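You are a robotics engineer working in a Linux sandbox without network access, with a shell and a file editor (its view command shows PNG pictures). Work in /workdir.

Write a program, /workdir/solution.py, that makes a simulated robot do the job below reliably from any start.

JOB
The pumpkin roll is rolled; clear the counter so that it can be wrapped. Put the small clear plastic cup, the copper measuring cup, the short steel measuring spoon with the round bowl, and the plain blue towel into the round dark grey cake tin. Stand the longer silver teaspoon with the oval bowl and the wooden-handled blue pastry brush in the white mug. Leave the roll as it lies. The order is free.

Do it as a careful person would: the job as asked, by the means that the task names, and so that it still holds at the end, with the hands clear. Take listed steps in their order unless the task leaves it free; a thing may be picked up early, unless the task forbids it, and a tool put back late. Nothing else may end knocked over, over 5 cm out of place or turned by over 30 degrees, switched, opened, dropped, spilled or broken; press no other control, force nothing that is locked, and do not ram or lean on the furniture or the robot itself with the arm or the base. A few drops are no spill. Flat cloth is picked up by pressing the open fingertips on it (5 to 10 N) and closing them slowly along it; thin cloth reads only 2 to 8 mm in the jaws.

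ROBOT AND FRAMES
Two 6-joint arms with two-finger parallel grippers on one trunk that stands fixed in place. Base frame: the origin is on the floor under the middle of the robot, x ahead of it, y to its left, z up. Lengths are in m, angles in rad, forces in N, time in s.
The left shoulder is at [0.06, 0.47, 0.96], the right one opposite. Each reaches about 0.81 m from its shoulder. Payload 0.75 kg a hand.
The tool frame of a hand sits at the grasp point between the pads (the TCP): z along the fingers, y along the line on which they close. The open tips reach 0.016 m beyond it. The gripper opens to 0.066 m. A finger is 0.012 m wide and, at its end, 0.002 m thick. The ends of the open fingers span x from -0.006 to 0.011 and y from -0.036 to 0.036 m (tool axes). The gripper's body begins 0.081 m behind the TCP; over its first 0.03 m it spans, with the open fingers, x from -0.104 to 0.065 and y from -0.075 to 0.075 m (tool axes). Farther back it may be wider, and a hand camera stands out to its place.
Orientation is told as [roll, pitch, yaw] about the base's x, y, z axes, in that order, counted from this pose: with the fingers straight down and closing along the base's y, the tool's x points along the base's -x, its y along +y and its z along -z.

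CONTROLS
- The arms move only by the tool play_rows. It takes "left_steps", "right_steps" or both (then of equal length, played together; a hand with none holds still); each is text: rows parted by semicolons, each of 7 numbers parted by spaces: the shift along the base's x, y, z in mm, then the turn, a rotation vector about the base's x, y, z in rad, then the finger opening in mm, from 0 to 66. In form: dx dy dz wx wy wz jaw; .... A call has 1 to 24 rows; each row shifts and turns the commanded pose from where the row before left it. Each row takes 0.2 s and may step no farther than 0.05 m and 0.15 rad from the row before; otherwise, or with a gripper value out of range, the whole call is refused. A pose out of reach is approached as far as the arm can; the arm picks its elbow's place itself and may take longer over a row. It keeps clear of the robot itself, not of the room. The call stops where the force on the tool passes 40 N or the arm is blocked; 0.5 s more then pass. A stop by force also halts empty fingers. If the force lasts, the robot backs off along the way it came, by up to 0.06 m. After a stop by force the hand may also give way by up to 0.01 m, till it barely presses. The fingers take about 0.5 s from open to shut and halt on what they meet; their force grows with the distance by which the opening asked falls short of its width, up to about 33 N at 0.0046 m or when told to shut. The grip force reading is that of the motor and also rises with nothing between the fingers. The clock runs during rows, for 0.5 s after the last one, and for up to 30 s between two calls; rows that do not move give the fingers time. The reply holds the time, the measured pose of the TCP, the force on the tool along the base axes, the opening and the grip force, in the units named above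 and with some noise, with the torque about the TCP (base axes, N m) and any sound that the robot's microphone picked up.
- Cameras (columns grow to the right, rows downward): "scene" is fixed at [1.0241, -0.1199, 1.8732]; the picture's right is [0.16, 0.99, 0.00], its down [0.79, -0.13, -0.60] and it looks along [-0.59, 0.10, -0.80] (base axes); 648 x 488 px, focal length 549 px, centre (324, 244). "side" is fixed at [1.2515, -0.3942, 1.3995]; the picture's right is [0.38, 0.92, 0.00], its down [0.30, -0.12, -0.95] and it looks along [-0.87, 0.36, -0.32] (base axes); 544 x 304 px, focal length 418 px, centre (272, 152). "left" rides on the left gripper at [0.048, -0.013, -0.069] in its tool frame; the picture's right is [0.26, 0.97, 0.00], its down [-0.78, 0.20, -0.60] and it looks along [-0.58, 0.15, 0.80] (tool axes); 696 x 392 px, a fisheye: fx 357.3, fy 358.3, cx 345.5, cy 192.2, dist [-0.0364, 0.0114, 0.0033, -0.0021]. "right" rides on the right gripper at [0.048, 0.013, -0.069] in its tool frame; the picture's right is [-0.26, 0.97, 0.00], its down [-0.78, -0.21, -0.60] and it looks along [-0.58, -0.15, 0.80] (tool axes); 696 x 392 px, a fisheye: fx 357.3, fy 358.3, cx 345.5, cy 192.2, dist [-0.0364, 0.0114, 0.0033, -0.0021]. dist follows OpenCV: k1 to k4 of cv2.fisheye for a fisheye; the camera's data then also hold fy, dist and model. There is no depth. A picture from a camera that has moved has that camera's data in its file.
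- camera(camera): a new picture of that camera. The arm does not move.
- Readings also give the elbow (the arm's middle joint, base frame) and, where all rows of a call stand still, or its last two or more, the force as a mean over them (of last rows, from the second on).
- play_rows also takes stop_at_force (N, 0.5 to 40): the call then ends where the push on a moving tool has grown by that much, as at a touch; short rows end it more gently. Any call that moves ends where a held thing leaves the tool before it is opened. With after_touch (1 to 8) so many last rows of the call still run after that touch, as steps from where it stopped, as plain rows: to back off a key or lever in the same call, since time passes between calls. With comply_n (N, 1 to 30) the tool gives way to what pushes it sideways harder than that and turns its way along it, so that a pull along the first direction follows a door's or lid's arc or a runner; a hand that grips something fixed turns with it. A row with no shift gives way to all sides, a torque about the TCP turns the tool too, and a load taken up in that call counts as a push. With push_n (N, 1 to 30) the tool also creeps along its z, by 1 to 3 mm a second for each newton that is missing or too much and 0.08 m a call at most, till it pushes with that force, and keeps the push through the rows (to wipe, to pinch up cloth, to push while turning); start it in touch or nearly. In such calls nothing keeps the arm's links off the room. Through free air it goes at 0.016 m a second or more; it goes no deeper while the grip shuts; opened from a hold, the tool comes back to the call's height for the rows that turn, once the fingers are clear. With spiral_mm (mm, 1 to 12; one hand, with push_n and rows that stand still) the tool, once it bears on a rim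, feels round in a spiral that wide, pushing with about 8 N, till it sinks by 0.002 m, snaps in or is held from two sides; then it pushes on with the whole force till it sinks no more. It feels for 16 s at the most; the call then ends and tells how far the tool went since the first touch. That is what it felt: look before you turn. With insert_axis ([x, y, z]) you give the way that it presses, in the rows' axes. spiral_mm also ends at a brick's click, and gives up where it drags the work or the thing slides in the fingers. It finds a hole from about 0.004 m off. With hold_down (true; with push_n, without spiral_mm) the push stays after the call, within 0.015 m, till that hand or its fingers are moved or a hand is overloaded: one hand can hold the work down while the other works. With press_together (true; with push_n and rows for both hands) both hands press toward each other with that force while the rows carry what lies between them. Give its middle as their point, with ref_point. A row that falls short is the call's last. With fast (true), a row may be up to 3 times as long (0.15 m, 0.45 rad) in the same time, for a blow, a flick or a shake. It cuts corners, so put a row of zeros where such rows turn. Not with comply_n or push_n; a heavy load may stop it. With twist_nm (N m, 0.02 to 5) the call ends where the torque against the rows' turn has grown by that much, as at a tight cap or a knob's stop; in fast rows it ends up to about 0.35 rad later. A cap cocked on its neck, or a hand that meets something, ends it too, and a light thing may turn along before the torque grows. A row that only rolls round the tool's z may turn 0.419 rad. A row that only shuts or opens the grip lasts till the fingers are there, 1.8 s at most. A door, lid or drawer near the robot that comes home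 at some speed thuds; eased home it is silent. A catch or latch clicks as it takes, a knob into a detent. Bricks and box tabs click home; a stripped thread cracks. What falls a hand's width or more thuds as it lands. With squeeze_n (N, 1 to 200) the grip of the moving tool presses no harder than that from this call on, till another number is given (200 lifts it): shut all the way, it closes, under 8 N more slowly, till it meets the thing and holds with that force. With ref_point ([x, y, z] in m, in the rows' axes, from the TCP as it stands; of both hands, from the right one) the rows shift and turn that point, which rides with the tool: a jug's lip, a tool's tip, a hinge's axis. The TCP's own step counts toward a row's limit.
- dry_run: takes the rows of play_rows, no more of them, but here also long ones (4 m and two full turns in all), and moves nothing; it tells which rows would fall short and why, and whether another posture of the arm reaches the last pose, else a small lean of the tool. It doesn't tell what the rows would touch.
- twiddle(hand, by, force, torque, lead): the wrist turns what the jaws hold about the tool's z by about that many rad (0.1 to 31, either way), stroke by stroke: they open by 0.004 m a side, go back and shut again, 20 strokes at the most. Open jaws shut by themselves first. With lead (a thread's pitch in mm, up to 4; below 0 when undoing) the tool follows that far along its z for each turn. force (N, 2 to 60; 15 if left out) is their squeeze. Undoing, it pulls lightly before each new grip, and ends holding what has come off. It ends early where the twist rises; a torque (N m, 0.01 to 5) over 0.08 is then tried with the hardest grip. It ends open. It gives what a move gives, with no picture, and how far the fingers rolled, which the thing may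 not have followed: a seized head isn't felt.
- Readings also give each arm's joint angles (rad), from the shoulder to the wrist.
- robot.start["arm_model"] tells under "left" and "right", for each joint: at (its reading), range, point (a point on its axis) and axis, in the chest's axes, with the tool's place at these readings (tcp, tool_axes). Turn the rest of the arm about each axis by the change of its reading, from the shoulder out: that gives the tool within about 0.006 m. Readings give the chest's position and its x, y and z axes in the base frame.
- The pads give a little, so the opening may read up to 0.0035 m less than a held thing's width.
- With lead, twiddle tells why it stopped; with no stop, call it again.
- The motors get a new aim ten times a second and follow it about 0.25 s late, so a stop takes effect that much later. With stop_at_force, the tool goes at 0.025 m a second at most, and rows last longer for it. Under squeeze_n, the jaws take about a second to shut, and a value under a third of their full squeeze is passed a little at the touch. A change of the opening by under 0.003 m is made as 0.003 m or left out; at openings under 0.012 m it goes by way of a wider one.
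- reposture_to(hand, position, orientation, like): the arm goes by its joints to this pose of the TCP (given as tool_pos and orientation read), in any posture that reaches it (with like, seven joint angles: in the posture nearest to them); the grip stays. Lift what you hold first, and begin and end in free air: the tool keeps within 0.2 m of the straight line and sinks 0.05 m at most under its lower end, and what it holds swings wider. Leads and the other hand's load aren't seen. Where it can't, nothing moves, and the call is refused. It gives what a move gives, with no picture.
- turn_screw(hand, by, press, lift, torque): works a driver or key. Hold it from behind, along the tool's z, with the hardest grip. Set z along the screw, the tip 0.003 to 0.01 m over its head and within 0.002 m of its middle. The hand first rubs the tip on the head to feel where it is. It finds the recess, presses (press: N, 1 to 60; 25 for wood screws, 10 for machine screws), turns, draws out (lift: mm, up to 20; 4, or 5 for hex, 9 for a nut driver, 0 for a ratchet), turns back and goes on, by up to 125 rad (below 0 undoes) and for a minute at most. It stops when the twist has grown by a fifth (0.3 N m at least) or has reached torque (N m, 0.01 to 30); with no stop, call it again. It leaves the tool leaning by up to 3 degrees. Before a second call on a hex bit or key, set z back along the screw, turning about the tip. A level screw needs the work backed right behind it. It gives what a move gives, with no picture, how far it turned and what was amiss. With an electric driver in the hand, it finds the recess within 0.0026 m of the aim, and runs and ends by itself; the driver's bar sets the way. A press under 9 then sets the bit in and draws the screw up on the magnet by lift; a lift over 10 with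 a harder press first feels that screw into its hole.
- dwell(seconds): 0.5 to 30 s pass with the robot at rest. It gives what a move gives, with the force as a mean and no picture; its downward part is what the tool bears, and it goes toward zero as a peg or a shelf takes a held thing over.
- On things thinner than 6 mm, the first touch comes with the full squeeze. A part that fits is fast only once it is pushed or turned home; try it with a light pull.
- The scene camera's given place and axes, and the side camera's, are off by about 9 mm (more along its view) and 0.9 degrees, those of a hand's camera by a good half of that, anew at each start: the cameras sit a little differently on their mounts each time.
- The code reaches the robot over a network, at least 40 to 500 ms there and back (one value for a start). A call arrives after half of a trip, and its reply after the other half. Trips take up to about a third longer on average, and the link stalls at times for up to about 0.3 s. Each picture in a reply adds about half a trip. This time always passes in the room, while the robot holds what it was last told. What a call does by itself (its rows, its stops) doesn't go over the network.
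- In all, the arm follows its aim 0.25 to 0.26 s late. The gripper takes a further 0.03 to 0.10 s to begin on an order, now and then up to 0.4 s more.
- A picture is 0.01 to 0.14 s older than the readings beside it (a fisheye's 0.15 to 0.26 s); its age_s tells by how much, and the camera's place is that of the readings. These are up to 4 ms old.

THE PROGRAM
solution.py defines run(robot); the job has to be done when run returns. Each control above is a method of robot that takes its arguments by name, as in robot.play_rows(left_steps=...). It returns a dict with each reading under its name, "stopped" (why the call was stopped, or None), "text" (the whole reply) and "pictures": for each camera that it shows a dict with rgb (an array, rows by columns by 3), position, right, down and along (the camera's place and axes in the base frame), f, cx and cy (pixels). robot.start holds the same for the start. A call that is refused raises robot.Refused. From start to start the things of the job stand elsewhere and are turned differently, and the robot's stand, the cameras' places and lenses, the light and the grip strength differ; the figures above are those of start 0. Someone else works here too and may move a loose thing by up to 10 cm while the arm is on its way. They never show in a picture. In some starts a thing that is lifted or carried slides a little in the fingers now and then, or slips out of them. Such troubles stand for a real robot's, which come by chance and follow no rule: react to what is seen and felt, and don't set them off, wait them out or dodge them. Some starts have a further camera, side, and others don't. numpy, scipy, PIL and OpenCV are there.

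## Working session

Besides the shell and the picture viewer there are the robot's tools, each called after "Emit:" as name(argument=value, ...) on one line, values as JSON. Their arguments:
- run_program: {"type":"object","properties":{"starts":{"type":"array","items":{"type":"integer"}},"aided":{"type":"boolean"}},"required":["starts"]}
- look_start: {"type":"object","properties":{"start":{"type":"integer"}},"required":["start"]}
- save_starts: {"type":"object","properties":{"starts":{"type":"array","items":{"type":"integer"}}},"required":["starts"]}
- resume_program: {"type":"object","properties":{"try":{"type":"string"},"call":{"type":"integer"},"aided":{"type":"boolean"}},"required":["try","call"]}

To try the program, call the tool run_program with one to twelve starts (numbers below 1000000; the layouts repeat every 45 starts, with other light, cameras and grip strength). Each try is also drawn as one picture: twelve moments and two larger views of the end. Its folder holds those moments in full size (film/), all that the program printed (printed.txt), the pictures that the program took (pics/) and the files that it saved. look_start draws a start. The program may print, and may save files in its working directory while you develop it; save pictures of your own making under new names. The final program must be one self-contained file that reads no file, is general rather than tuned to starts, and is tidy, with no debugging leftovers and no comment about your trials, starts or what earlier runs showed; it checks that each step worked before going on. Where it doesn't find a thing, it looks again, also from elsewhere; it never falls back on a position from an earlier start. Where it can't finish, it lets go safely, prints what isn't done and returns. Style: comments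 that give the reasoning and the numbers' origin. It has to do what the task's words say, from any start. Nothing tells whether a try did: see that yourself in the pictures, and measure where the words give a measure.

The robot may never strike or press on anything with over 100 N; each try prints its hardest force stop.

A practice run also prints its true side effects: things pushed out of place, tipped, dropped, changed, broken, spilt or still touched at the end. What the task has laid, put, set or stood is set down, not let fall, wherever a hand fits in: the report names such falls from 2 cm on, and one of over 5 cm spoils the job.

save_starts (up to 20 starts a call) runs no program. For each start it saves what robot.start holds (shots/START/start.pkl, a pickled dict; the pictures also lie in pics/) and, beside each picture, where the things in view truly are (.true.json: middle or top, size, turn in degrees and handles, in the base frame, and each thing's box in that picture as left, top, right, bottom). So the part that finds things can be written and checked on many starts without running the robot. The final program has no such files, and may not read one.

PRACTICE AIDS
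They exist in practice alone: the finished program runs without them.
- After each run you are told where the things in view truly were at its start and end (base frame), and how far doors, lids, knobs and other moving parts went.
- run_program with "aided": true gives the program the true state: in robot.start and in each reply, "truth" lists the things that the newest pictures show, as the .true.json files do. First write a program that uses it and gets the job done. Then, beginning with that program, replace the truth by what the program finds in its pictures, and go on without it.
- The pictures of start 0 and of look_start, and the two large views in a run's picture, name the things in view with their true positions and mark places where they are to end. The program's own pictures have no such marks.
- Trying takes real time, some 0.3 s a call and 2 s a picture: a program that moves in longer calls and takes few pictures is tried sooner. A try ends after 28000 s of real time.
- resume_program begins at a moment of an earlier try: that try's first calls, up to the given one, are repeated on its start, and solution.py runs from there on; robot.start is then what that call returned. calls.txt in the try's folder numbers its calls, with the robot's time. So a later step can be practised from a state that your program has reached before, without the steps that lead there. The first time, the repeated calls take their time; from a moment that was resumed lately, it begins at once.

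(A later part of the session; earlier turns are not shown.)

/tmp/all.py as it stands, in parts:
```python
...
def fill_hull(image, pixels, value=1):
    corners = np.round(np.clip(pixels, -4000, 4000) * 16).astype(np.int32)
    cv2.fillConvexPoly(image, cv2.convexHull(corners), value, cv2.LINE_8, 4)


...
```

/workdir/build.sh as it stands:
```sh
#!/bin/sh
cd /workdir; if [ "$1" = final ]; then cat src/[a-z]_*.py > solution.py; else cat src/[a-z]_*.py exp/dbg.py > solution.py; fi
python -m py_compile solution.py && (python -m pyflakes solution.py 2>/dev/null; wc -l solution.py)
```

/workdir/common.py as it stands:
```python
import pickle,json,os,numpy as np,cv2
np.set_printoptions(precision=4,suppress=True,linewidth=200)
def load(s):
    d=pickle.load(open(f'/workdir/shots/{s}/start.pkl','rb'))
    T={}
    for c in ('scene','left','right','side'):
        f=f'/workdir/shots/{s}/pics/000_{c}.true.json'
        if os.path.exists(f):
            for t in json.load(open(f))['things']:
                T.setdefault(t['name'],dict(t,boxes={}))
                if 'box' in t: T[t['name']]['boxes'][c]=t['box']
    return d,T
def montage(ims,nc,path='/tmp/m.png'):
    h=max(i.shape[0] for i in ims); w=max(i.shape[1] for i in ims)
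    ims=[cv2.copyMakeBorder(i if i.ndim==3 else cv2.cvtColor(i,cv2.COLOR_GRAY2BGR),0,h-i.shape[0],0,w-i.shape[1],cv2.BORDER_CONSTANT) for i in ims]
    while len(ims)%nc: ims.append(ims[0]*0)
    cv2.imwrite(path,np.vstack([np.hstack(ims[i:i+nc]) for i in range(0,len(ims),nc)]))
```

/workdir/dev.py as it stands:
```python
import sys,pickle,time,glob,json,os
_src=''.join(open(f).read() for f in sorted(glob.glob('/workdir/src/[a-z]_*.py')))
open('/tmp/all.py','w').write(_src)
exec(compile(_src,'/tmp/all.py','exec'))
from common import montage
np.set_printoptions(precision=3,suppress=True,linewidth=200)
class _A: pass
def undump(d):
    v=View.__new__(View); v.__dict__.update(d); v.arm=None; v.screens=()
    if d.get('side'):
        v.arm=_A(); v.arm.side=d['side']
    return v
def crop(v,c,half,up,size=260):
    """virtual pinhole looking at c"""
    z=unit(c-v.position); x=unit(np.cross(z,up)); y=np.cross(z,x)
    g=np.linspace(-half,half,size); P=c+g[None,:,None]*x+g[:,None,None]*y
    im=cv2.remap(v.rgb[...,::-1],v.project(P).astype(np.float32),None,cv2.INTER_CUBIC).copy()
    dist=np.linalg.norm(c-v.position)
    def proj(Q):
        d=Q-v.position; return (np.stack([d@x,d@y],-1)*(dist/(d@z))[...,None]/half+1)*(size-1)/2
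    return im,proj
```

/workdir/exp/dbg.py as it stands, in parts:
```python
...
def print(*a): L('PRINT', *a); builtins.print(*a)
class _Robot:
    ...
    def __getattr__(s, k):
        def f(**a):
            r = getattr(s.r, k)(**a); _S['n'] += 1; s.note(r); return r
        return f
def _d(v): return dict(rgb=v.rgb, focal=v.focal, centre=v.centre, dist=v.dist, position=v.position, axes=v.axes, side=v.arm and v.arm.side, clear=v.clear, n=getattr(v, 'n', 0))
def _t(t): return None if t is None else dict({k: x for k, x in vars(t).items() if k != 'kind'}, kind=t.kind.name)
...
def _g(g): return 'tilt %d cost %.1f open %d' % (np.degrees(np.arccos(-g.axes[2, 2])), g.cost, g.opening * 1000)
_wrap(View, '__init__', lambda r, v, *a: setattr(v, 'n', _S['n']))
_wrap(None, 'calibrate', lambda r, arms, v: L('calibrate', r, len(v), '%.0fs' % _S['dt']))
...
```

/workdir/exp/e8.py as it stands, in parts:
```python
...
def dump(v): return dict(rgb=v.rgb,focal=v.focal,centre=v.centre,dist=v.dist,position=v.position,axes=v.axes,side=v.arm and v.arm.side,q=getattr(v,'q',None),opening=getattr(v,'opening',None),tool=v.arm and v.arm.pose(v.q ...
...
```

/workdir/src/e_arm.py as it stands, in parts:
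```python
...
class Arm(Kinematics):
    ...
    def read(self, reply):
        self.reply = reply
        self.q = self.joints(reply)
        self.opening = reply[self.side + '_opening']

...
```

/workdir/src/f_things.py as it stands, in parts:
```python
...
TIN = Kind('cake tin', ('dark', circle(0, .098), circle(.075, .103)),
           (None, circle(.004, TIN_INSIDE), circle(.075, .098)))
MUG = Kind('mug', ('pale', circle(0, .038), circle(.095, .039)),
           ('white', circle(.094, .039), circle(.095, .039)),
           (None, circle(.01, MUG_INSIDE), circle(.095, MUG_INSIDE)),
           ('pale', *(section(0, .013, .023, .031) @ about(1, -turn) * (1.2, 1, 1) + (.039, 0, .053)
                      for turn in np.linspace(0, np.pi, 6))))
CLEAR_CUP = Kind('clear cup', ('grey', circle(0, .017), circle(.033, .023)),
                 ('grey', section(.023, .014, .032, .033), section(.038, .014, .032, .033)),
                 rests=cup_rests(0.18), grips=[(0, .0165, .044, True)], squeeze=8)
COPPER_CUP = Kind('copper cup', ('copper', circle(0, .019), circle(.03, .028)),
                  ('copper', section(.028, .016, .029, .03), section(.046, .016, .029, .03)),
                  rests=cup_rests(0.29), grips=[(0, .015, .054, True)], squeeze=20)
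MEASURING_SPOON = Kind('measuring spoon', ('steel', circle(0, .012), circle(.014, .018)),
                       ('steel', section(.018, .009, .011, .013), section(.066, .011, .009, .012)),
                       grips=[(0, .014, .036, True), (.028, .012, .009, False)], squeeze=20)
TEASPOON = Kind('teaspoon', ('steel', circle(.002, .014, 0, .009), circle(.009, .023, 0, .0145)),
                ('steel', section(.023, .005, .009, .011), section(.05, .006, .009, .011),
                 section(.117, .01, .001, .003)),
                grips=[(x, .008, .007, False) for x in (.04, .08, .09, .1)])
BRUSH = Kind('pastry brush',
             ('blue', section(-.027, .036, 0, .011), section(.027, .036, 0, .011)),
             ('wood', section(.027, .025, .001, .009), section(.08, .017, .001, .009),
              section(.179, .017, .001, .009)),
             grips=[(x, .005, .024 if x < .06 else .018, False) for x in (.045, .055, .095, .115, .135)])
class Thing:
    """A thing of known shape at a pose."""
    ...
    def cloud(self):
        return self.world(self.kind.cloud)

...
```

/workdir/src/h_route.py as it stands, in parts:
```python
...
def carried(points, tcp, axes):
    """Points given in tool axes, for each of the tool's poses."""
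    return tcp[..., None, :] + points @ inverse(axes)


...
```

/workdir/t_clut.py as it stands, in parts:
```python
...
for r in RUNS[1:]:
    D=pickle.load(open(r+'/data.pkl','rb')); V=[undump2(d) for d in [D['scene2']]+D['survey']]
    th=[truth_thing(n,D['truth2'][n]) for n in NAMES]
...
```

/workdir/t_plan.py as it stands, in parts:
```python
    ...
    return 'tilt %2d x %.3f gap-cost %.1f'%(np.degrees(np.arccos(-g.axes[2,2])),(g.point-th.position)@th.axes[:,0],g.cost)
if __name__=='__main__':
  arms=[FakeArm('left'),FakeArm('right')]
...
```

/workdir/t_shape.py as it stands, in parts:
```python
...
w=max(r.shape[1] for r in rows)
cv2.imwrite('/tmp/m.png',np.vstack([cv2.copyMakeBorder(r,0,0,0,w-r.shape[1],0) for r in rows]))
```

```bash
cd /workdir; cut -c1-260 runs/013_start0/out.txt | head -90
```

```text
[ 49   91s] calibrate True 15 8s
[ 50   91s]   search 15 cake tin [501.  297.5 947.5] yaw 0 rest 0 sc 0.45 seen 1.51 ['0.10', '0.08'] TRUE@50 [505. 300. 947.] {'yaw': 90.0, 'tilt': 0} 1s
[ 50   91s]   search 15 mug [623.5 -28.5 957.5] yaw 191 rest 0 sc 0.36 seen 2.37 ['0.11', '0.08'] TRUE@50 [552. -91. 957.] {'yaw': -170.0, 'tilt': 0} 3s
[ 50   91s]   search 15 pastry brush [351.5  10.5 915.5] yaw 0 rest 0 sc 0.57 seen 2.58 ['0.14', '0.14'] TRUE@50 [430.  10. 916.] {'yaw': 180.0, 'tilt': 0} 6s
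[ 50   91s]   search 15 copper cup [612.  70. 925.] yaw 79 rest 0 sc 0.55 seen 2.56 ['0.15', '0.12'] TRUE@50 [618.  79. 925.] {'yaw': 78.0, 'tilt': 180} 2s
[ 50   91s]   search 15 teaspoon [349.   79.5 914.5] yaw 0 rest 0 sc 0.44 seen 2.62 ['0.32', '0.24'] TRUE@50 [400.  80. 917.] {'yaw': -180.0, 'tilt': 0} 2s
[ 50   91s]   search 15 measuring spoon [495. 111. 917.] yaw 89 rest 0 sc 0.54 seen 2.32 ['0.27', '0.24'] TRUE@50 [500. 134. 917.] {'yaw': 90.0, 'tilt': 0} 1s
[ 50   91s]   search 15 clear cup [588.5 119.5 929.7] yaw 266 rest 4 sc 0.51 seen 2.41 ['0.30', '0.21'] TRUE@50 [595. 117. 936.] {'yaw': 132.0, 'tilt': 79} 2s
[ 50   91s] === stow clear cup
[ 50   91s] locate clear cup
[ 57  127s]   search 3 clear cup [588.5 119.2 929.7] yaw 263 rest 3 sc 0.63 seen 1.83 ['0.02'] TRUE@57 [595. 117. 936.] {'yaw': 132.0, 'tilt': 79} 1s
[ 57  127s]   check 3 cake :0.31/0.22/3 pastr:0.37/0.33/5 coppe:0.50/1.34/2 teasp:0.28/0.30/3 measu:0.55/1.92/0 clear:0.65/1.79/0
[ 57  127s] locate mug
[ 59  134s]   search 1 mug [562.5 -86.5 957.5] yaw 189 rest 0 sc 0.40 seen 0.40 ['0.13', '0.12'] TRUE@59 [552. -91. 957.] {'yaw': -170.0, 'tilt': 0} 1s
[ 66  144s]   search 3 mug [564.9 -87.9 957.5] yaw 188 rest 0 sc 0.48 seen 1.74 ['0.11', '0.04'] TRUE@66 [551. -91. 957.] {'yaw': -169.0, 'tilt': 0} 1s
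[ 66  144s]   check 3 cake :0.26/0.35/4 mug:0.48/1.75/0 pastr:0.37/0.36/4 coppe:0.34/0.39/0 teasp:0.29/0.33/3 measu:0.38/0.36/1 clear:0.50/0.38/0
[ 66  144s] direct 5.4 ('left', 'tilt 24 cost 3.7 open 66', 'x 0.000', 'drop', 'tilt 13 cost 1.7 open 60') 1s
[ 72  156s]   check 2 cake :0.28/0.19/3 mug:0.40/0.40/3 pastr:0.32/0.72/3 coppe:0.54/0.85/1 teasp:0.33/0.99/6 measu:0.36/0.37/1 clear:0.62/1.22/0
[ 74  161s]   reach miss [-1.7 -0.4 -3. ] turn [0.3 0.5 0.1] F [-22.6  14.3  -1.6]
[ 78  165s]   holding True opening 46.0 of 48.5 grip 8.8
[ 79  168s]   lifted opening 46.0
[ 82  169s]   drop tilt 15 cost 1.8 open 60 [540.8 272.8 939.9] lean 17 end -1
[ 83  173s] STOPPED stopped in row 4 (left hand): the held thing left the tool; the commanded pose is now the measured one time: 172.6 left_tool_pos: [0.5619, 0.2085, 1.0627] left_orientation: [-0.257, 0.349, 1.949] left_force: [2.9, -1.1, 1.7] left_ft_torque:
[ 83  173s] PRINT the left arm stopped: stopped in row 4 (left hand): the held thing left the tool; the commanded pose is now the measured one
[ 86  175s] === stow clear cup
[ 86  175s] locate clear cup
[ 89  181s]   search 1 clear cup [637.  149.5 929.7] yaw 163 rest 3 sc 0.44 seen 0.38 ['0.26', '0.25'] TRUE@89 [645. 154. 927.] {'yaw': -112.0, 'tilt': 79} 1s
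[ 96  191s]   search 3 clear cup [637.6 149.4 929.7] yaw 163 rest 2 sc 0.53 seen 2.16 [] TRUE@96 [645. 154. 927.] {'yaw': -112.0, 'tilt': 79} 0s
[ 96  191s]   check 3 cake :0.39/0.61/3 mug:0.40/0.40/3 pastr:0.38/0.33/5 coppe:0.67/1.34/0 teasp:0.25/0.75/3 measu:0.52/0.78/2 clear:0.53/2.16/0
[ 96  191s] direct 4.4 ('left', 'tilt 29 cost 3.1 open 65', 'x 0.000', 'drop', 'tilt 26 cost 1.3 open 57') 0s
[101  199s]   check 2 cake :0.25/0.17/4 mug:0.40/0.40/3 pastr:0.37/0.33/5 coppe:0.54/0.61/1 teasp:0.29/0.33/3 measu:0.29/0.18/1 clear:0.34/1.27/0
[103  203s]   reach miss [ 0.4 -0.9  1.9] turn [-0.3 -0.1  0.1] F [ 3.1 -2.7  5.1]
[107  208s]   holding True opening 42.2 of 45.7 grip 8.0
[108  210s]   lifted opening 41.8
[111  211s]   drop tilt 28 cost 1.2 open 57 [552.  273.7 942.2] lean 57 end -1
[113  214s]   check 1 cake :0.29/0.26/4 mug:0.40/0.40/3 pastr:0.37/0.33/5 coppe:0.34/0.39/1 teasp:0.29/0.33/3 measu:0.36/0.36/1
[115  219s]   reach miss [-0.6 -1.1 -0.1] turn [-0.1 -0.2 -0.2] F [0.8 0.2 6.7]
[118  220s]   holding True opening 41.8 of 45.7 grip 7.7
[128  235s]   search 3 clear cup [551.9 276.9 933.7] yaw 162 rest 3 sc 0.33 seen 2.12 [] TRUE@128 [559. 279. 931.] {'yaw': -116.0, 'tilt': 80} 0s
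[128  235s] === stow copper cup
[128  235s] locate copper cup
[135  246s]   search 3 copper cup [610.8  70.8 925. ] yaw 77 rest 0 sc 0.61 seen 2.16 [] TRUE@135 [618.  79. 925.] {'yaw': 78.0, 'tilt': 180} 0s
[135  246s]   check 3 cake :0.28/0.31/3 mug:0.40/0.40/3 pastr:0.38/0.85/5 coppe:0.61/2.17/0 teasp:x measu:0.52/1.38/0
[135  246s] direct 3.5 ('left', 'tilt 40 cost 1.4 open 66', 'x 0.000', 'drop', 'tilt 28 cost 2.1 open 66') 1s
[140  253s]   check 2 cake :0.26/0.22/3 mug:0.35/0.54/3 pastr:0.38/0.33/2 coppe:0.45/0.68/2 teasp:0.25/0.20/3 measu:0.11/0.03/5
[142  257s]   reach miss [-0.2 -0.4 -3.2] turn [ 0.   0.1 -0.2] F [ 6.2 -3.5  8.7]
[146  260s]   holding True opening 54.7 of 54.0 grip 19.7
[147  262s]   lifted opening 54.7
[150  264s]   drop tilt 27 cost 2.1 open 66 [503.1 351.5 938.8] lean 83 end -1
[153  271s]   check 1 cake :0.27/0.26/3 mug:0.40/0.40/3 pastr:0.38/0.33/2 teasp:0.29/0.33/3 measu:0.35/0.36/1
[155  275s]   reach miss [ 0.3 -1.7 -0.4] turn [-0.3  0.  -0.2] F [ 2.  -0.8  6.4]
[158  277s]   holding True opening 54.7 of 54.0 grip 19.4
[168  292s]   search 3 copper cup [503.1 349.3 929. ] yaw 210 rest 0 sc 0.32 seen 2.04 ['0.04'] TRUE@168 [501. 345. 929.] {'yaw': -150.0, 'tilt': 180} 0s
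[168  292s] === stow measuring spoon
[168  292s] locate measuring spoon
[175  303s]   search 3 measuring spoon [494.7 110.6 917. ] yaw 89 rest 0 sc 0.46 seen 2.12 ['0.13'] TRUE@175 [500. 134. 917.] {'yaw': 90.0, 'tilt': 0} 0s
[175  303s]   check 3 cake :0.41/1.14/3 mug:0.40/0.40/3 pastr:0.38/0.33/2 teasp:0.45/1.05/3 measu:0.46/2.12/0
[175  303s] direct 3.5 ('left', 'tilt 10 cost 0.5 open 55', 'x 0.000', 'drop', 'tilt 3 cost 3.0 open 48') 2s
[180  311s]   check 2 cake :0.26/0.26/4 mug:0.40/0.40/3 pastr:0.37/0.39/4 teasp:0.45/1.18/0 measu:0.44/1.14/0
[182  315s]   reach miss [ 0.2 -1.1  2.7] turn [-0.4 -0.1 -0. ] F [ 4.  -2.5  6.4]
[186  319s] STOPPED stopped in row 1 (left hand): the held thing left the tool; the commanded pose is now the measured one time: 318.9 left_tool_pos: [0.4986, 0.1078, 0.9284] left_orientation: [-0.058, 0.169, 1.496] left_force: [13.4, -9.9, 6.8] left_mean forc
[189  323s] PRINT the left arm stopped: stopped in row 1 (left hand): the held thing left the tool; the commanded pose is now the measured one
[191  325s] === stow measuring spoon
[191  325s] locate measuring spoon
[198  332s]   search 3 measuring spoon [476.8 112.7 917. ] yaw 81 rest 0 sc 0.37 seen 2.13 ['0.09'] TRUE@198 [486. 135. 913.] {'yaw': 81.0, 'tilt': 13} 0s
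[200  336s]   search 1 measuring spoon [475.5 113.  917. ] yaw 75 rest 0 sc 0.23 seen 0.35 ['0.22', '0.20'] TRUE@200 [486. 135. 913.] {'yaw': 81.0, 'tilt': 13} 0s
[207  346s]   search 3 measuring spoon [476.7 113.6 917. ] yaw 82 rest 0 sc 0.35 seen 2.12 ['0.15'] TRUE@207 [486. 135. 913.] {'yaw': 81.0, 'tilt': 13} 0s
[216  361s]   search 3 measuring spoon [ 721.  -475.7  917. ] yaw 101 rest 0 sc 0.20 seen 2.01 ['0.17', '0.16'] TRUE@216 [486. 135. 913.] {'yaw': 81.0, 'tilt': 13} 0s
[224  376s]   search 3 measuring spoon [476.8 113.2 917. ] yaw 81 rest 0 sc 0.37 seen 2.13 ['0.15'] TRUE@224 [486. 135. 913.] {'yaw': 81.0, 'tilt': 13} 0s
[233  393s]   search 3 measuring spoon [ 253.  -312.5  917. ] yaw 163 rest 0 sc 0.14 seen 0.68 ['0.13', '0.07'] TRUE@233 [486. 135. 913.] {'yaw': 81.0, 'tilt': 13} 1s
[240  402s]   search 3 measuring spoon [509.5 -86.5 917. ] yaw 55 rest 0 sc 0.16 seen 0.48 ['0.15', '0.14'] TRUE@240 [486. 135. 913.] {'yaw': 81.0, 'tilt': 13} 0s
[249  418s]   search 3 measuring spoon [477. 113. 917.] yaw 84 rest 0 sc 0.38 seen 2.00 ['0.19', '0.02'] TRUE@249 [486. 135. 913.] {'yaw': 81.0, 'tilt': 13} 0s
[256  428s]   search 3 measuring spoon [542.5 410.  917. ] yaw 301 rest 0 sc 0.18 seen 0.16 ['0.08', '0.07'] TRUE@256 [486. 135. 913.] {'yaw': 81.0, 'tilt': 13} 0s
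[265  450s]   search 3 measuring spoon [ 731. -397.  917.] yaw 301 rest 0 sc 0.10 seen 1.05 ['0.08', '0.07'] TRUE@265 [486. 135. 913.] {'yaw': 81.0, 'tilt': 13} 0s
[272  460s]   search 3 measuring spoon [523.5 -84.  917. ] yaw 17 rest 0 sc 0.16 seen 0.27 ['0.10', '0.08'] TRUE@272 [486. 135. 913.] {'yaw': 81.0, 'tilt': 13} 1s
[281  479s]   search 3 measuring spoon [477. 114. 917.] yaw 74 rest 0 sc 0.35 seen 0.71 ['0.21'] TRUE@281 [486. 135. 913.] {'yaw': 81.0, 'tilt': 13} 0s
[288  489s]   search 3 measuring spoon [570. 372. 917.] yaw 151 rest 0 sc 0.19 seen 0.61 ['0.14', '0.07'] TRUE@288 [486. 135. 913.] {'yaw': 81.0, 'tilt': 13} 1s
[288  489s] PRINT the measuring spoon was not found
[290  491s] === stow measuring spoon
[290  491s] locate measuring spoon
[292  494s]   search 1 measuring spoon [475.5 113.  917. ] yaw 75 rest 0 sc 0.23 seen 0.35 ['0.22', '0.20'] TRUE@292 [486. 135. 913.] {'yaw': 81.0, 'tilt': 13} 0s
[299  504s]   search 3 measuring spoon [476.2 112.6 917. ] yaw 81 rest 0 sc 0.34 seen 2.12 ['0.15'] TRUE@299 [486. 135. 913.] {'yaw': 81.0, 'tilt': 13} 0s
[308  527s]   search 3 measuring spoon [ 719.  -475.2  917. ] yaw 93 rest 0 sc 0.21 seen 2.01 ['0.17', '0.16'] TRUE@308 [486. 135. 913.] {'yaw': 81.0, 'tilt': 13} 0s
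[316  542s]   search 3 measuring spoon [476.3 113.2 917. ] yaw 81 rest 0 sc 0.36 seen 2.12 ['0.15'] TRUE@316 [486. 135. 913.] {'yaw': 81.0, 'tilt': 13} 0s
[325  559s]   search 3 measuring spoon [ 451. -397.  917.] yaw 267 rest 0 sc 0.13 seen 2.03 ['0.12', '0.07'] TRUE@325 [486. 135. 913.] {'yaw': 81.0, 'tilt': 13} 0s
[332  568s]   search 3 measuring spoon [555.5 -31.  917. ] yaw 305 rest 0 sc 0.16 seen 0.31 ['0.15', '0.13'] TRUE@332 [486. 135. 913.] {'yaw': 81.0, 'tilt': 13} 0s
[341  584s]   search 3 measuring spoon [476.5 114.  917. ] yaw 82 rest 0 sc 0.37 seen 2.01 ['0.02'] TRUE@341 [486. 135. 913.] {'yaw': 81.0, 'tilt': 13} 0s
[348  594s]   search 3 measuring spoon [468.5 380.5 917. ] yaw 327 rest 0 sc 0.27 seen 0.06 ['0.13', '0.08'] TRUE@348 [486. 135. 913.] {'yaw': 81.0, 'tilt': 13} 0s
[357  615s]   search 3 measuring spoon [ 731. -397.  917.] yaw 307 rest 0 sc 0.10 seen 1.04 ['0.08', '0.07'] TRUE@357 [486. 135. 913.] {'yaw': 81.0, 'tilt': 13} 0s
[364  625s]   search 3 measuring spoon [519.  -83.5 917. ] yaw 8 rest 0 sc 0.16 seen 0.27 ['0.09', '0.06'] TRUE@364 [486. 135. 913.] {'yaw': 81.0, 'tilt': 13} 0s
```

View /workdir/runs/013_start0/film.png

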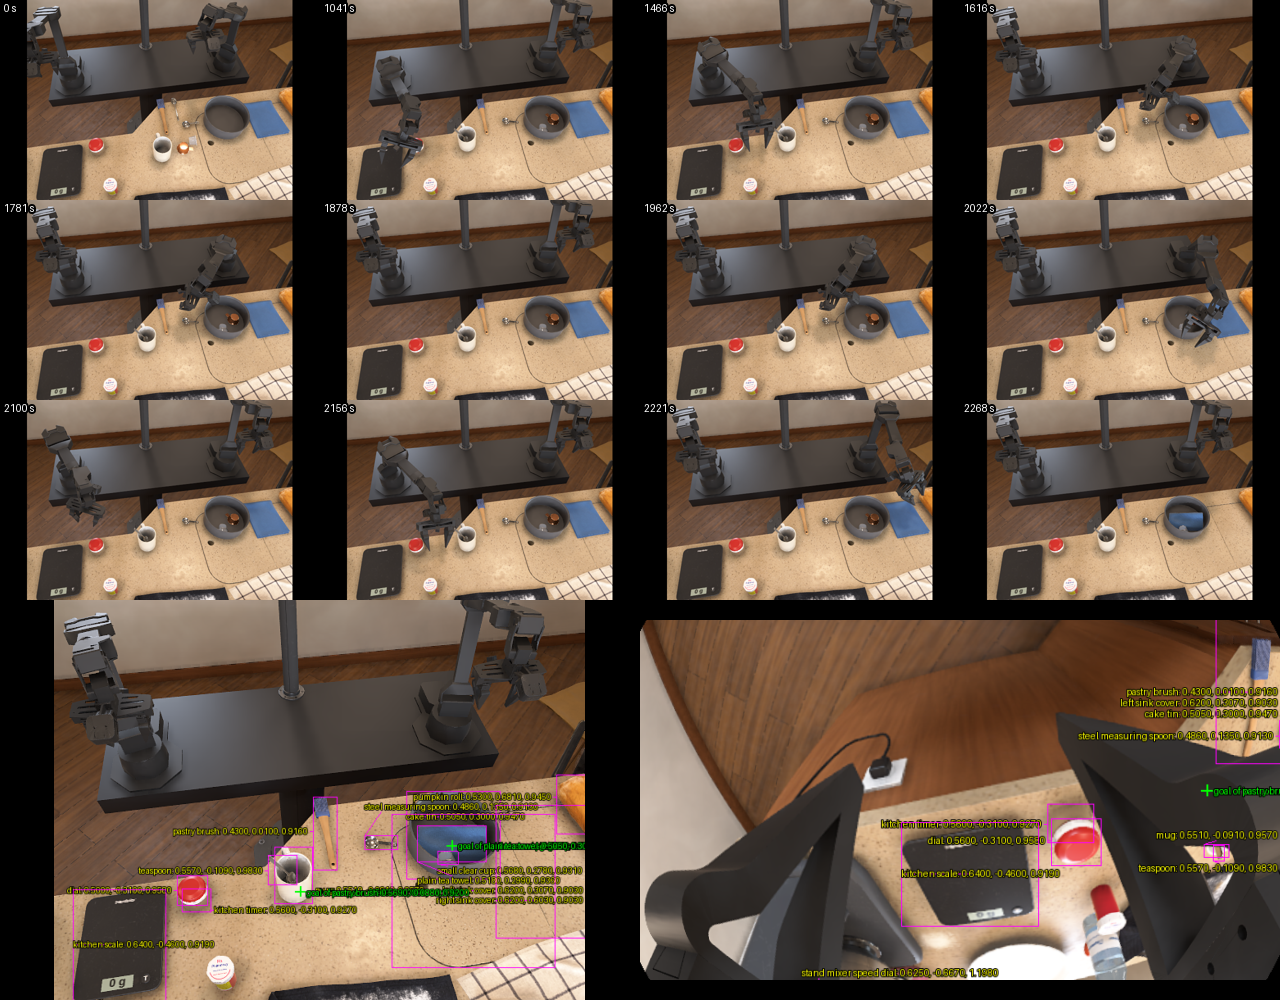

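```bash
cd /workdir && grep -v "search . measuring\|search . teaspoon" runs/013_start0/out.txt | sed -n '58,140p' | cut -c1-250; ls -la --time-style=full-iso runs/ | tail -9; ls -la runs/013_start0; ls runs/013_start0/pics | wc -l
```

```text
[180  311s]   check 2 cake :0.26/0.26/4 mug:0.40/0.40/3 pastr:0.37/0.39/4 teasp:0.45/1.18/0 measu:0.44/1.14/0
[182  315s]   reach miss [ 0.2 -1.1  2.7] turn [-0.4 -0.1 -0. ] F [ 4.  -2.5  6.4]
[186  319s] STOPPED stopped in row 1 (left hand): the held thing left the tool; the commanded pose is now the measured one time: 318.9 left_tool_pos: [0.4986, 0.1078, 0.9284] left_orientation: [-0.058, 0.169, 1.496] left_force: [13.4, -9.9, 6.8] left
[189  323s] PRINT the left arm stopped: stopped in row 1 (left hand): the held thing left the tool; the commanded pose is now the measured one
[191  325s] === stow measuring spoon
[191  325s] locate measuring spoon
[288  489s] PRINT the measuring spoon was not found
[290  491s] === stow measuring spoon
[290  491s] locate measuring spoon
[380  653s] PRINT the measuring spoon was not found
[382  655s] === stow teaspoon
[382  655s] locate teaspoon
[389  666s]   check 3 cake :0.34/0.95/2 mug:0.25/0.59/3 pastr:0.45/1.02/6 teasp:0.42/2.11/0
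[389  666s] locate measuring spoon
[478  822s] PRINT the measuring spoon was not found
[478  822s] direct 4.5 ('left', 'tilt 7 cost 0.8 open 27', 'x 0.080', 'drop', 'tilt 87 cost 3.7 open 23') 1s
[483  830s]   check 2 cake :0.36/0.57/3 mug:0.40/0.40/3 pastr:0.37/0.51/6 teasp:0.36/0.59/0 measu:0.16/0.64/6
[485  834s]   reach miss [-0.3 -0.4 -0.1] turn [ 0.  -0.1  0.2] F [ 7.6 -8.8 12.4]
[489  837s]   holding True opening 6.8 of 7.0 grip 32.5
[490  839s]   lifted opening 6.8
[493  840s]   drop tilt 87 cost 3.5 open 23 [ 542.5  -84.4 1029.7] lean 16 end 1
[501  857s]   in hand teaspoon [ 549.8  -84.4 1049.9] sc 0.11 seen 1.03 shift [ 6.2  0.  -4.7] turn [-0.  12.9 -0. ] TRUE@501 [ 548.  -98. 1098.] {'yaw': 56.0, 'tilt': 80} 1s
[501  857s]   check 3 cake :0.35/0.73/2 mug:0.46/1.82/2 pastr:0.33/0.60/5 measu:0.10/0.95/7
[501  857s] PRINT something was moved while the hand was on its way
[502  860s] SOUND thud
[504  862s] === stow teaspoon
[504  862s] locate teaspoon
[594 1023s] PRINT the teaspoon was not found
[596 1026s] === stow teaspoon
[596 1026s] locate teaspoon
[685 1181s] PRINT the teaspoon was not found
[687 1184s] === stow pastry brush
[687 1184s] locate pastry brush
[694 1192s]   search 3 pastry brush [352.   10.7 915.5] yaw 0 rest 0 sc 0.46 seen 2.06 [] TRUE@694 [430.  10. 916.] {'yaw': 180.0, 'tilt': 0} 0s
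[694 1192s]   check 3 cake :0.27/0.30/4 mug:0.30/0.80/1 pastr:0.46/2.06/0
[694 1192s] locate teaspoon
[783 1349s] PRINT the teaspoon was not found
[783 1349s] locate measuring spoon
[872 1504s] PRINT the measuring spoon was not found
[872 1504s] direct 3.5 ('right', 'tilt 44 cost 1.2 open 44', 'x 0.055', 'drop', 'tilt 74 cost 2.3 open 40') 2s
[878 1516s]   check 2 cake :0.25/0.35/3 mug:0.38/0.37/2 pastr:0.32/0.64/5 measu:0.03/1.22/8 teasp:0.00/0.26/5
[878 1516s] PRINT something was moved while the hand was on its way
[880 1518s] === stow pastry brush
[880 1518s] locate pastry brush
[887 1527s]   search 3 pastry brush [352.1  10.1 915.5] yaw 0 rest 0 sc 0.52 seen 2.03 [] TRUE@887 [430.  10. 916.] {'yaw': 180.0, 'tilt': 0} 0s
[887 1527s]   check 3 cake :0.24/0.35/3 mug:0.39/1.00/2 pastr:0.53/2.05/0
[887 1527s] locate teaspoon
[976 1686s] PRINT the teaspoon was not found
[976 1686s] locate measuring spoon
[1066 1850s] PRINT the measuring spoon was not found
[1066 1850s] direct 3.5 ('right', 'tilt 44 cost 1.2 open 44', 'x 0.055', 'drop', 'tilt 73 cost 2.3 open 40') 2s
[1072 1862s]   check 2 cake :0.25/0.35/3 mug:0.39/0.37/1 pastr:0.33/0.63/5 measu:0.02/1.22/8 teasp:0.00/0.27/5
[1072 1862s] PRINT something was moved while the hand was on its way
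[1074 1864s] === stow pastry brush
[1074 1864s] locate pastry brush
[1081 1873s]   search 3 pastry brush [352.6  10.  915.5] yaw 0 rest 0 sc 0.53 seen 1.97 [] TRUE@1081 [430.  10. 916.] {'yaw': 180.0, 'tilt': 0} 0s
[1081 1873s]   check 3 cake :0.25/0.35/2 mug:0.39/1.01/1 pastr:0.52/1.99/0
[1081 1873s] locate teaspoon
[1170 2031s] PRINT the teaspoon was not found
[1170 2031s] locate measuring spoon
[1260 2195s] PRINT the measuring spoon was not found
[1260 2195s] direct 3.5 ('right', 'tilt 45 cost 1.3 open 44', 'x 0.055', 'drop', 'tilt 73 cost 2.2 open 40') 2s
[1266 2207s]   check 2 cake :0.25/0.35/3 mug:0.39/0.37/1 pastr:0.31/0.63/5 measu:0.03/1.21/8 teasp:0.00/0.26/3
[1266 2207s] PRINT something was moved while the hand was on its way
[1292 2268s] done cpu 161
drwxr-xr-x  4 agent agent 4096 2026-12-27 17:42:23.764647075 +0000 009_start0
drwxr-xr-x  4 agent agent 4096 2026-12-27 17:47:22.928633640 +0000 010_start0
drwxr-xr-x  4 agent agent 4096 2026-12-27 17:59:27.708601091 +0000 011_start3
drwxr-xr-x  4 agent agent 4096 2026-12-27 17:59:18.512601504 +0000 011_start4
drwxr-xr-x  4 agent agent 4096 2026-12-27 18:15:15.160558542 +0000 012_start1
drwxr-xr-x  4 agent agent 4096 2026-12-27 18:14:54.000559492 +0000 012_start11
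drwxr-xr-x  4 agent agent 4096 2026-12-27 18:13:15.648563909 +0000 012_start5
drwxr-xr-x  4 agent agent 4096 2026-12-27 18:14:10.944561426 +0000 012_start8
drwxr-xr-x  4 agent agent 4096 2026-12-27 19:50:10.008302792 +0000 013_start0
total 507372
drwxr-xr-x  4 agent agent      4096 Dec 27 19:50 .
drwxr-xr-x 25 agent agent      4096 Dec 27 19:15 ..
-rw-r--r--  1 agent agent     26635 Jan  1  1970 calls.txt
-rw-r--r--  1 agent agent 517887748 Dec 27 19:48 data.pkl
drwxr-xr-x  2 agent agent      4096 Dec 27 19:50 film
-rw-r--r--  1 agent agent   1445536 Jan  1  1970 film.png
-rw-r--r--  1 agent agent     32213 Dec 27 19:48 out.txt
drwxr-xr-x  2 agent agent     36864 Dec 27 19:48 pics
-rw-r--r--  1 agent agent       789 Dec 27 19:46 printed.txt
-rw-r--r--  1 agent agent     84241 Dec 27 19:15 solution.py
960
```

```bash
cd /workdir && ls runs/013_start0/pics | sed -n '1,60p' | tr '\n' ' '; python - <<'E'
import pickle
D=pickle.load(open('/workdir/runs/013_start0/data.pkl','rb'))
D=[d for d in D if d['n']<=210 or 380<d['n']<392 or 478<=d['n']<=515 or d['n']>1262]
pickle.dump(D,open('/workdir/runs/013_start0/data.pkl','wb'))
print([(d['tag'],d['n'],[v['n'] for v in d['views']]) for d in D])
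E
cat > vw.py <<'E'
from dev import *
KINDS={k.name:k for k in (TIN,MUG,BRUSH,COPPER_CUP,TEASPOON,MEASURING_SPOON,CLEAR_CUP)}
def thing(d):
    t=Thing(KINDS[d['kind']],d['position'],d['axes']); t.__dict__.update({k:v for k,v in d.items() if k!='kind'}); return t
def rundir(r): return glob.glob('/workdir/runs/%s*'%r)[0]
def loadrun(r):
    D=pickle.load(open(rundir(r)+'/data.pkl','rb'))
    for d in D: d['dir']=rundir(r)
    return D
def views(d):
    out=[]
    for v in d['views']:
        v=dict(v)
        if 'rgb' not in v:
            v['rgb']=cv2.imread('%s/pics/%03d_%s.png'%(d['dir'],v['n'],v['side'] or 'scene'))[...,::-1].copy()
            v['clear']=np.unpackbits(v['clear']).reshape(v['rgb'].shape[:2])
        out.append(undump(v))
    return out
def held(d):
    for a in d['arms'].values():
        if a['held']: return thing(a['held']).carried(*a['pose'])
def outline(im,proj,hulls,col=(0,255,0)):
    m=np.zeros(im.shape[:2],np.uint8)
    for h in hulls: fill_hull(m,proj(h))
    cv2.drawContours(im,cv2.findContours(m,cv2.RETR_LIST,cv2.CHAIN_APPROX_NONE)[0],-1,col,1)
def tile(v,c,half,things=(),size=300,label=''):
    im,proj=crop(v,c,half,-v.axes[:,1],size)
    for t,col in zip(things,[(0,255,0),(0,0,255),(255,0,0),(255,255,0)]*3):
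        if t is not None: outline(im,proj,t.hulls,col)
    cv2.putText(im,label,(3,12),0,.4,(0,255,255),1); return im
def sheet(ims,cols=4,f='/tmp/m.png'):
    h=max(i.shape[0] for i in ims); w=max(i.shape[1] for i in ims)
    S=np.zeros((-(-len(ims)//cols)*h,cols*w,3),np.uint8)
    for k,i in enumerate(ims): S[k//cols*h:k//cols*h+i.shape[0],k%cols*w:k%cols*w+i.shape[1]]=i
    cv2.imwrite(f,S)
if __name__=='__main__':
    # vw.py RUN name half n1 n2 ...
    D=loadrun(sys.argv[1]); name=sys.argv[2]; half=float(sys.argv[3]); ims=[]
    for d in D:
        if str(d['n']) in sys.argv[4:]:
            h=held(d); ts=[thing(t) for k,t in d['things'].items() if k.startswith(name)]
            t=ts[0] if ts else h
            for v in views(d): ims.append(tile(v,t.cloud.mean(0),half,[] if os.environ.get('NO') else [t],label='%s %d %s'%(d['tag'],d['n'],v.side)))
    sheet(ims)
E
```

```text
000_left.json 000_left.png 000_right.json 000_right.png 000_scene.json 000_scene.png 000_side.json 000_side.png 006_scene.json 006_scene.png 009_left.json 009_left.png 013_left.json 013_left.png 017_left.json 017_left.png 021_left.json 021_left.png 025_left.json 025_left.png 029_left.json 029_left.png 033_left.json 033_left.png 038_right.json 038_right.png 042_right.json 042_right.png 046_right.json 046_right.png 050_right.json 050_right.png 054_right.json 054_right.png 058_right.json 058_right.png 062_right.json 062_right.png 064_scene.json 064_scene.png 068_left.json 068_left.png 072_left.json 072_left.png 073_scene.json 073_scene.png 075_scene.json 075_scene.png 078_right.json 078_right.png 082_right.json 082_right.png 083_scene.json 083_scene.png 089_left.json 089_left.png 090_scene.json 090_scene.png 093_scene.json 093_scene.png [('look', 57, [53, 56, 57]), ('look', 66, [62, 65, 66]), ('check',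 72, [71, 72]), ('reach', 77, [75, 77]), ('lifted', 82, [80, 82]), ('look', 96, [92, 95, 96]), ('check', 101, [100, 101]), ('reach', 106, [104, 106]), ('lifted', 111, [109, 111]), ('check', 113, [113]), ('reach', 118, [116, 118]), ('look', 128, [124, 127, 128]), ('look', 135, [131, 134, 135]), ('check', 140, [139, 140]), ('reach', 145, [143, 145]), ('lifted', 150, [148, 150]), ('check', 153, [153]), ('reach', 158, [156, 158]), ('look', 168, [164, 167, 168]), ('look', 175, [171, 174, 175]), ('check', 180, [179, 180]), ('reach', 185, [183, 185]), ('look', 198, [194, 197, 198]), ('look', 207, [203, 206, 207]), ('look', 389, [385, 388, 389]), ('look', 478, [474, 477, 478]), ('check', 483, [482, 483]), ('reach', 488, [486, 488]), ('lifted', 493, [491, 493]), ('look', 501, [497, 500, 501]), ('look', 514, [510, 513, 514]), ('check', 1266, [1265, 1266]), ('look', 1273, [1272, 1273]), ('look', 1291, [1287, 1290, 1291])]
```

```bash
cd /workdir && python - <<'E'
def sub(f,a,b,n=1):
    s=open(f).read(); assert a in s,(f,a); open(f,'w').write(s.replace(a,b,n))
sub('exp/dbg.py',"def _d(v): return dict(rgb=v.rgb, focal","def _d(v): return dict(focal")
sub('exp/dbg.py',"clear=v.clear, n=getattr(v, 'n', 0))","clear=np.packbits(v.clear), n=v.n)")
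sub('exp/dbg.py',"setattr(v, 'n', _S['n'])","setattr(v, 'n', _S['pics'])")
sub('exp/dbg.py',"r = getattr(s.r, k)(**a); _S['n'] += 1;","""if _S['pics'] > 170: raise SystemError('too many pictures')
            r = getattr(s.r, k)(**a); _S['n'] += 1; _S['pics'] += k == 'camera';""")
sub('vw.py',"""cv2.imread('%s/pics/%03d_%s.png'%(d['dir'],v['n'],v['side'] or 'scene'))""","""cv2.imread(sorted((f for f in glob.glob(d['dir']+'/pics/*.png') if '/000_' not in f),key=lambda f:int(f.split('/')[-1].split('_')[0]))[v['n']-1])""")
E
python vw.py 013 clear .06 57 72 77 82 106
```

```text
(no output)
```

View /tmp/m.png

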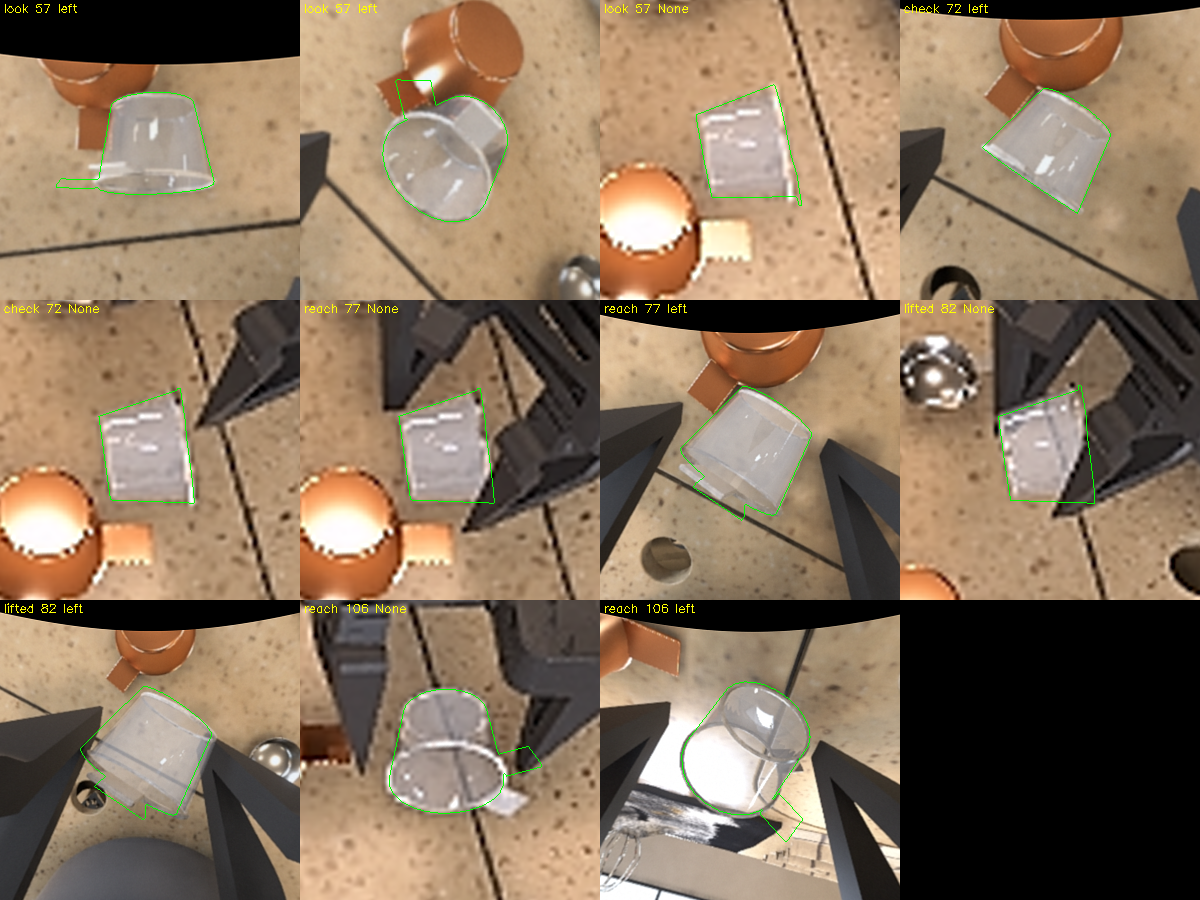

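```bash
cd /workdir && python vw.py 013 meas .06 175 180 185 198 && cp /tmp/m.png /tmp/m1.png && python vw.py 013 teas .1 488 493 501
```

```text
(no output)
```

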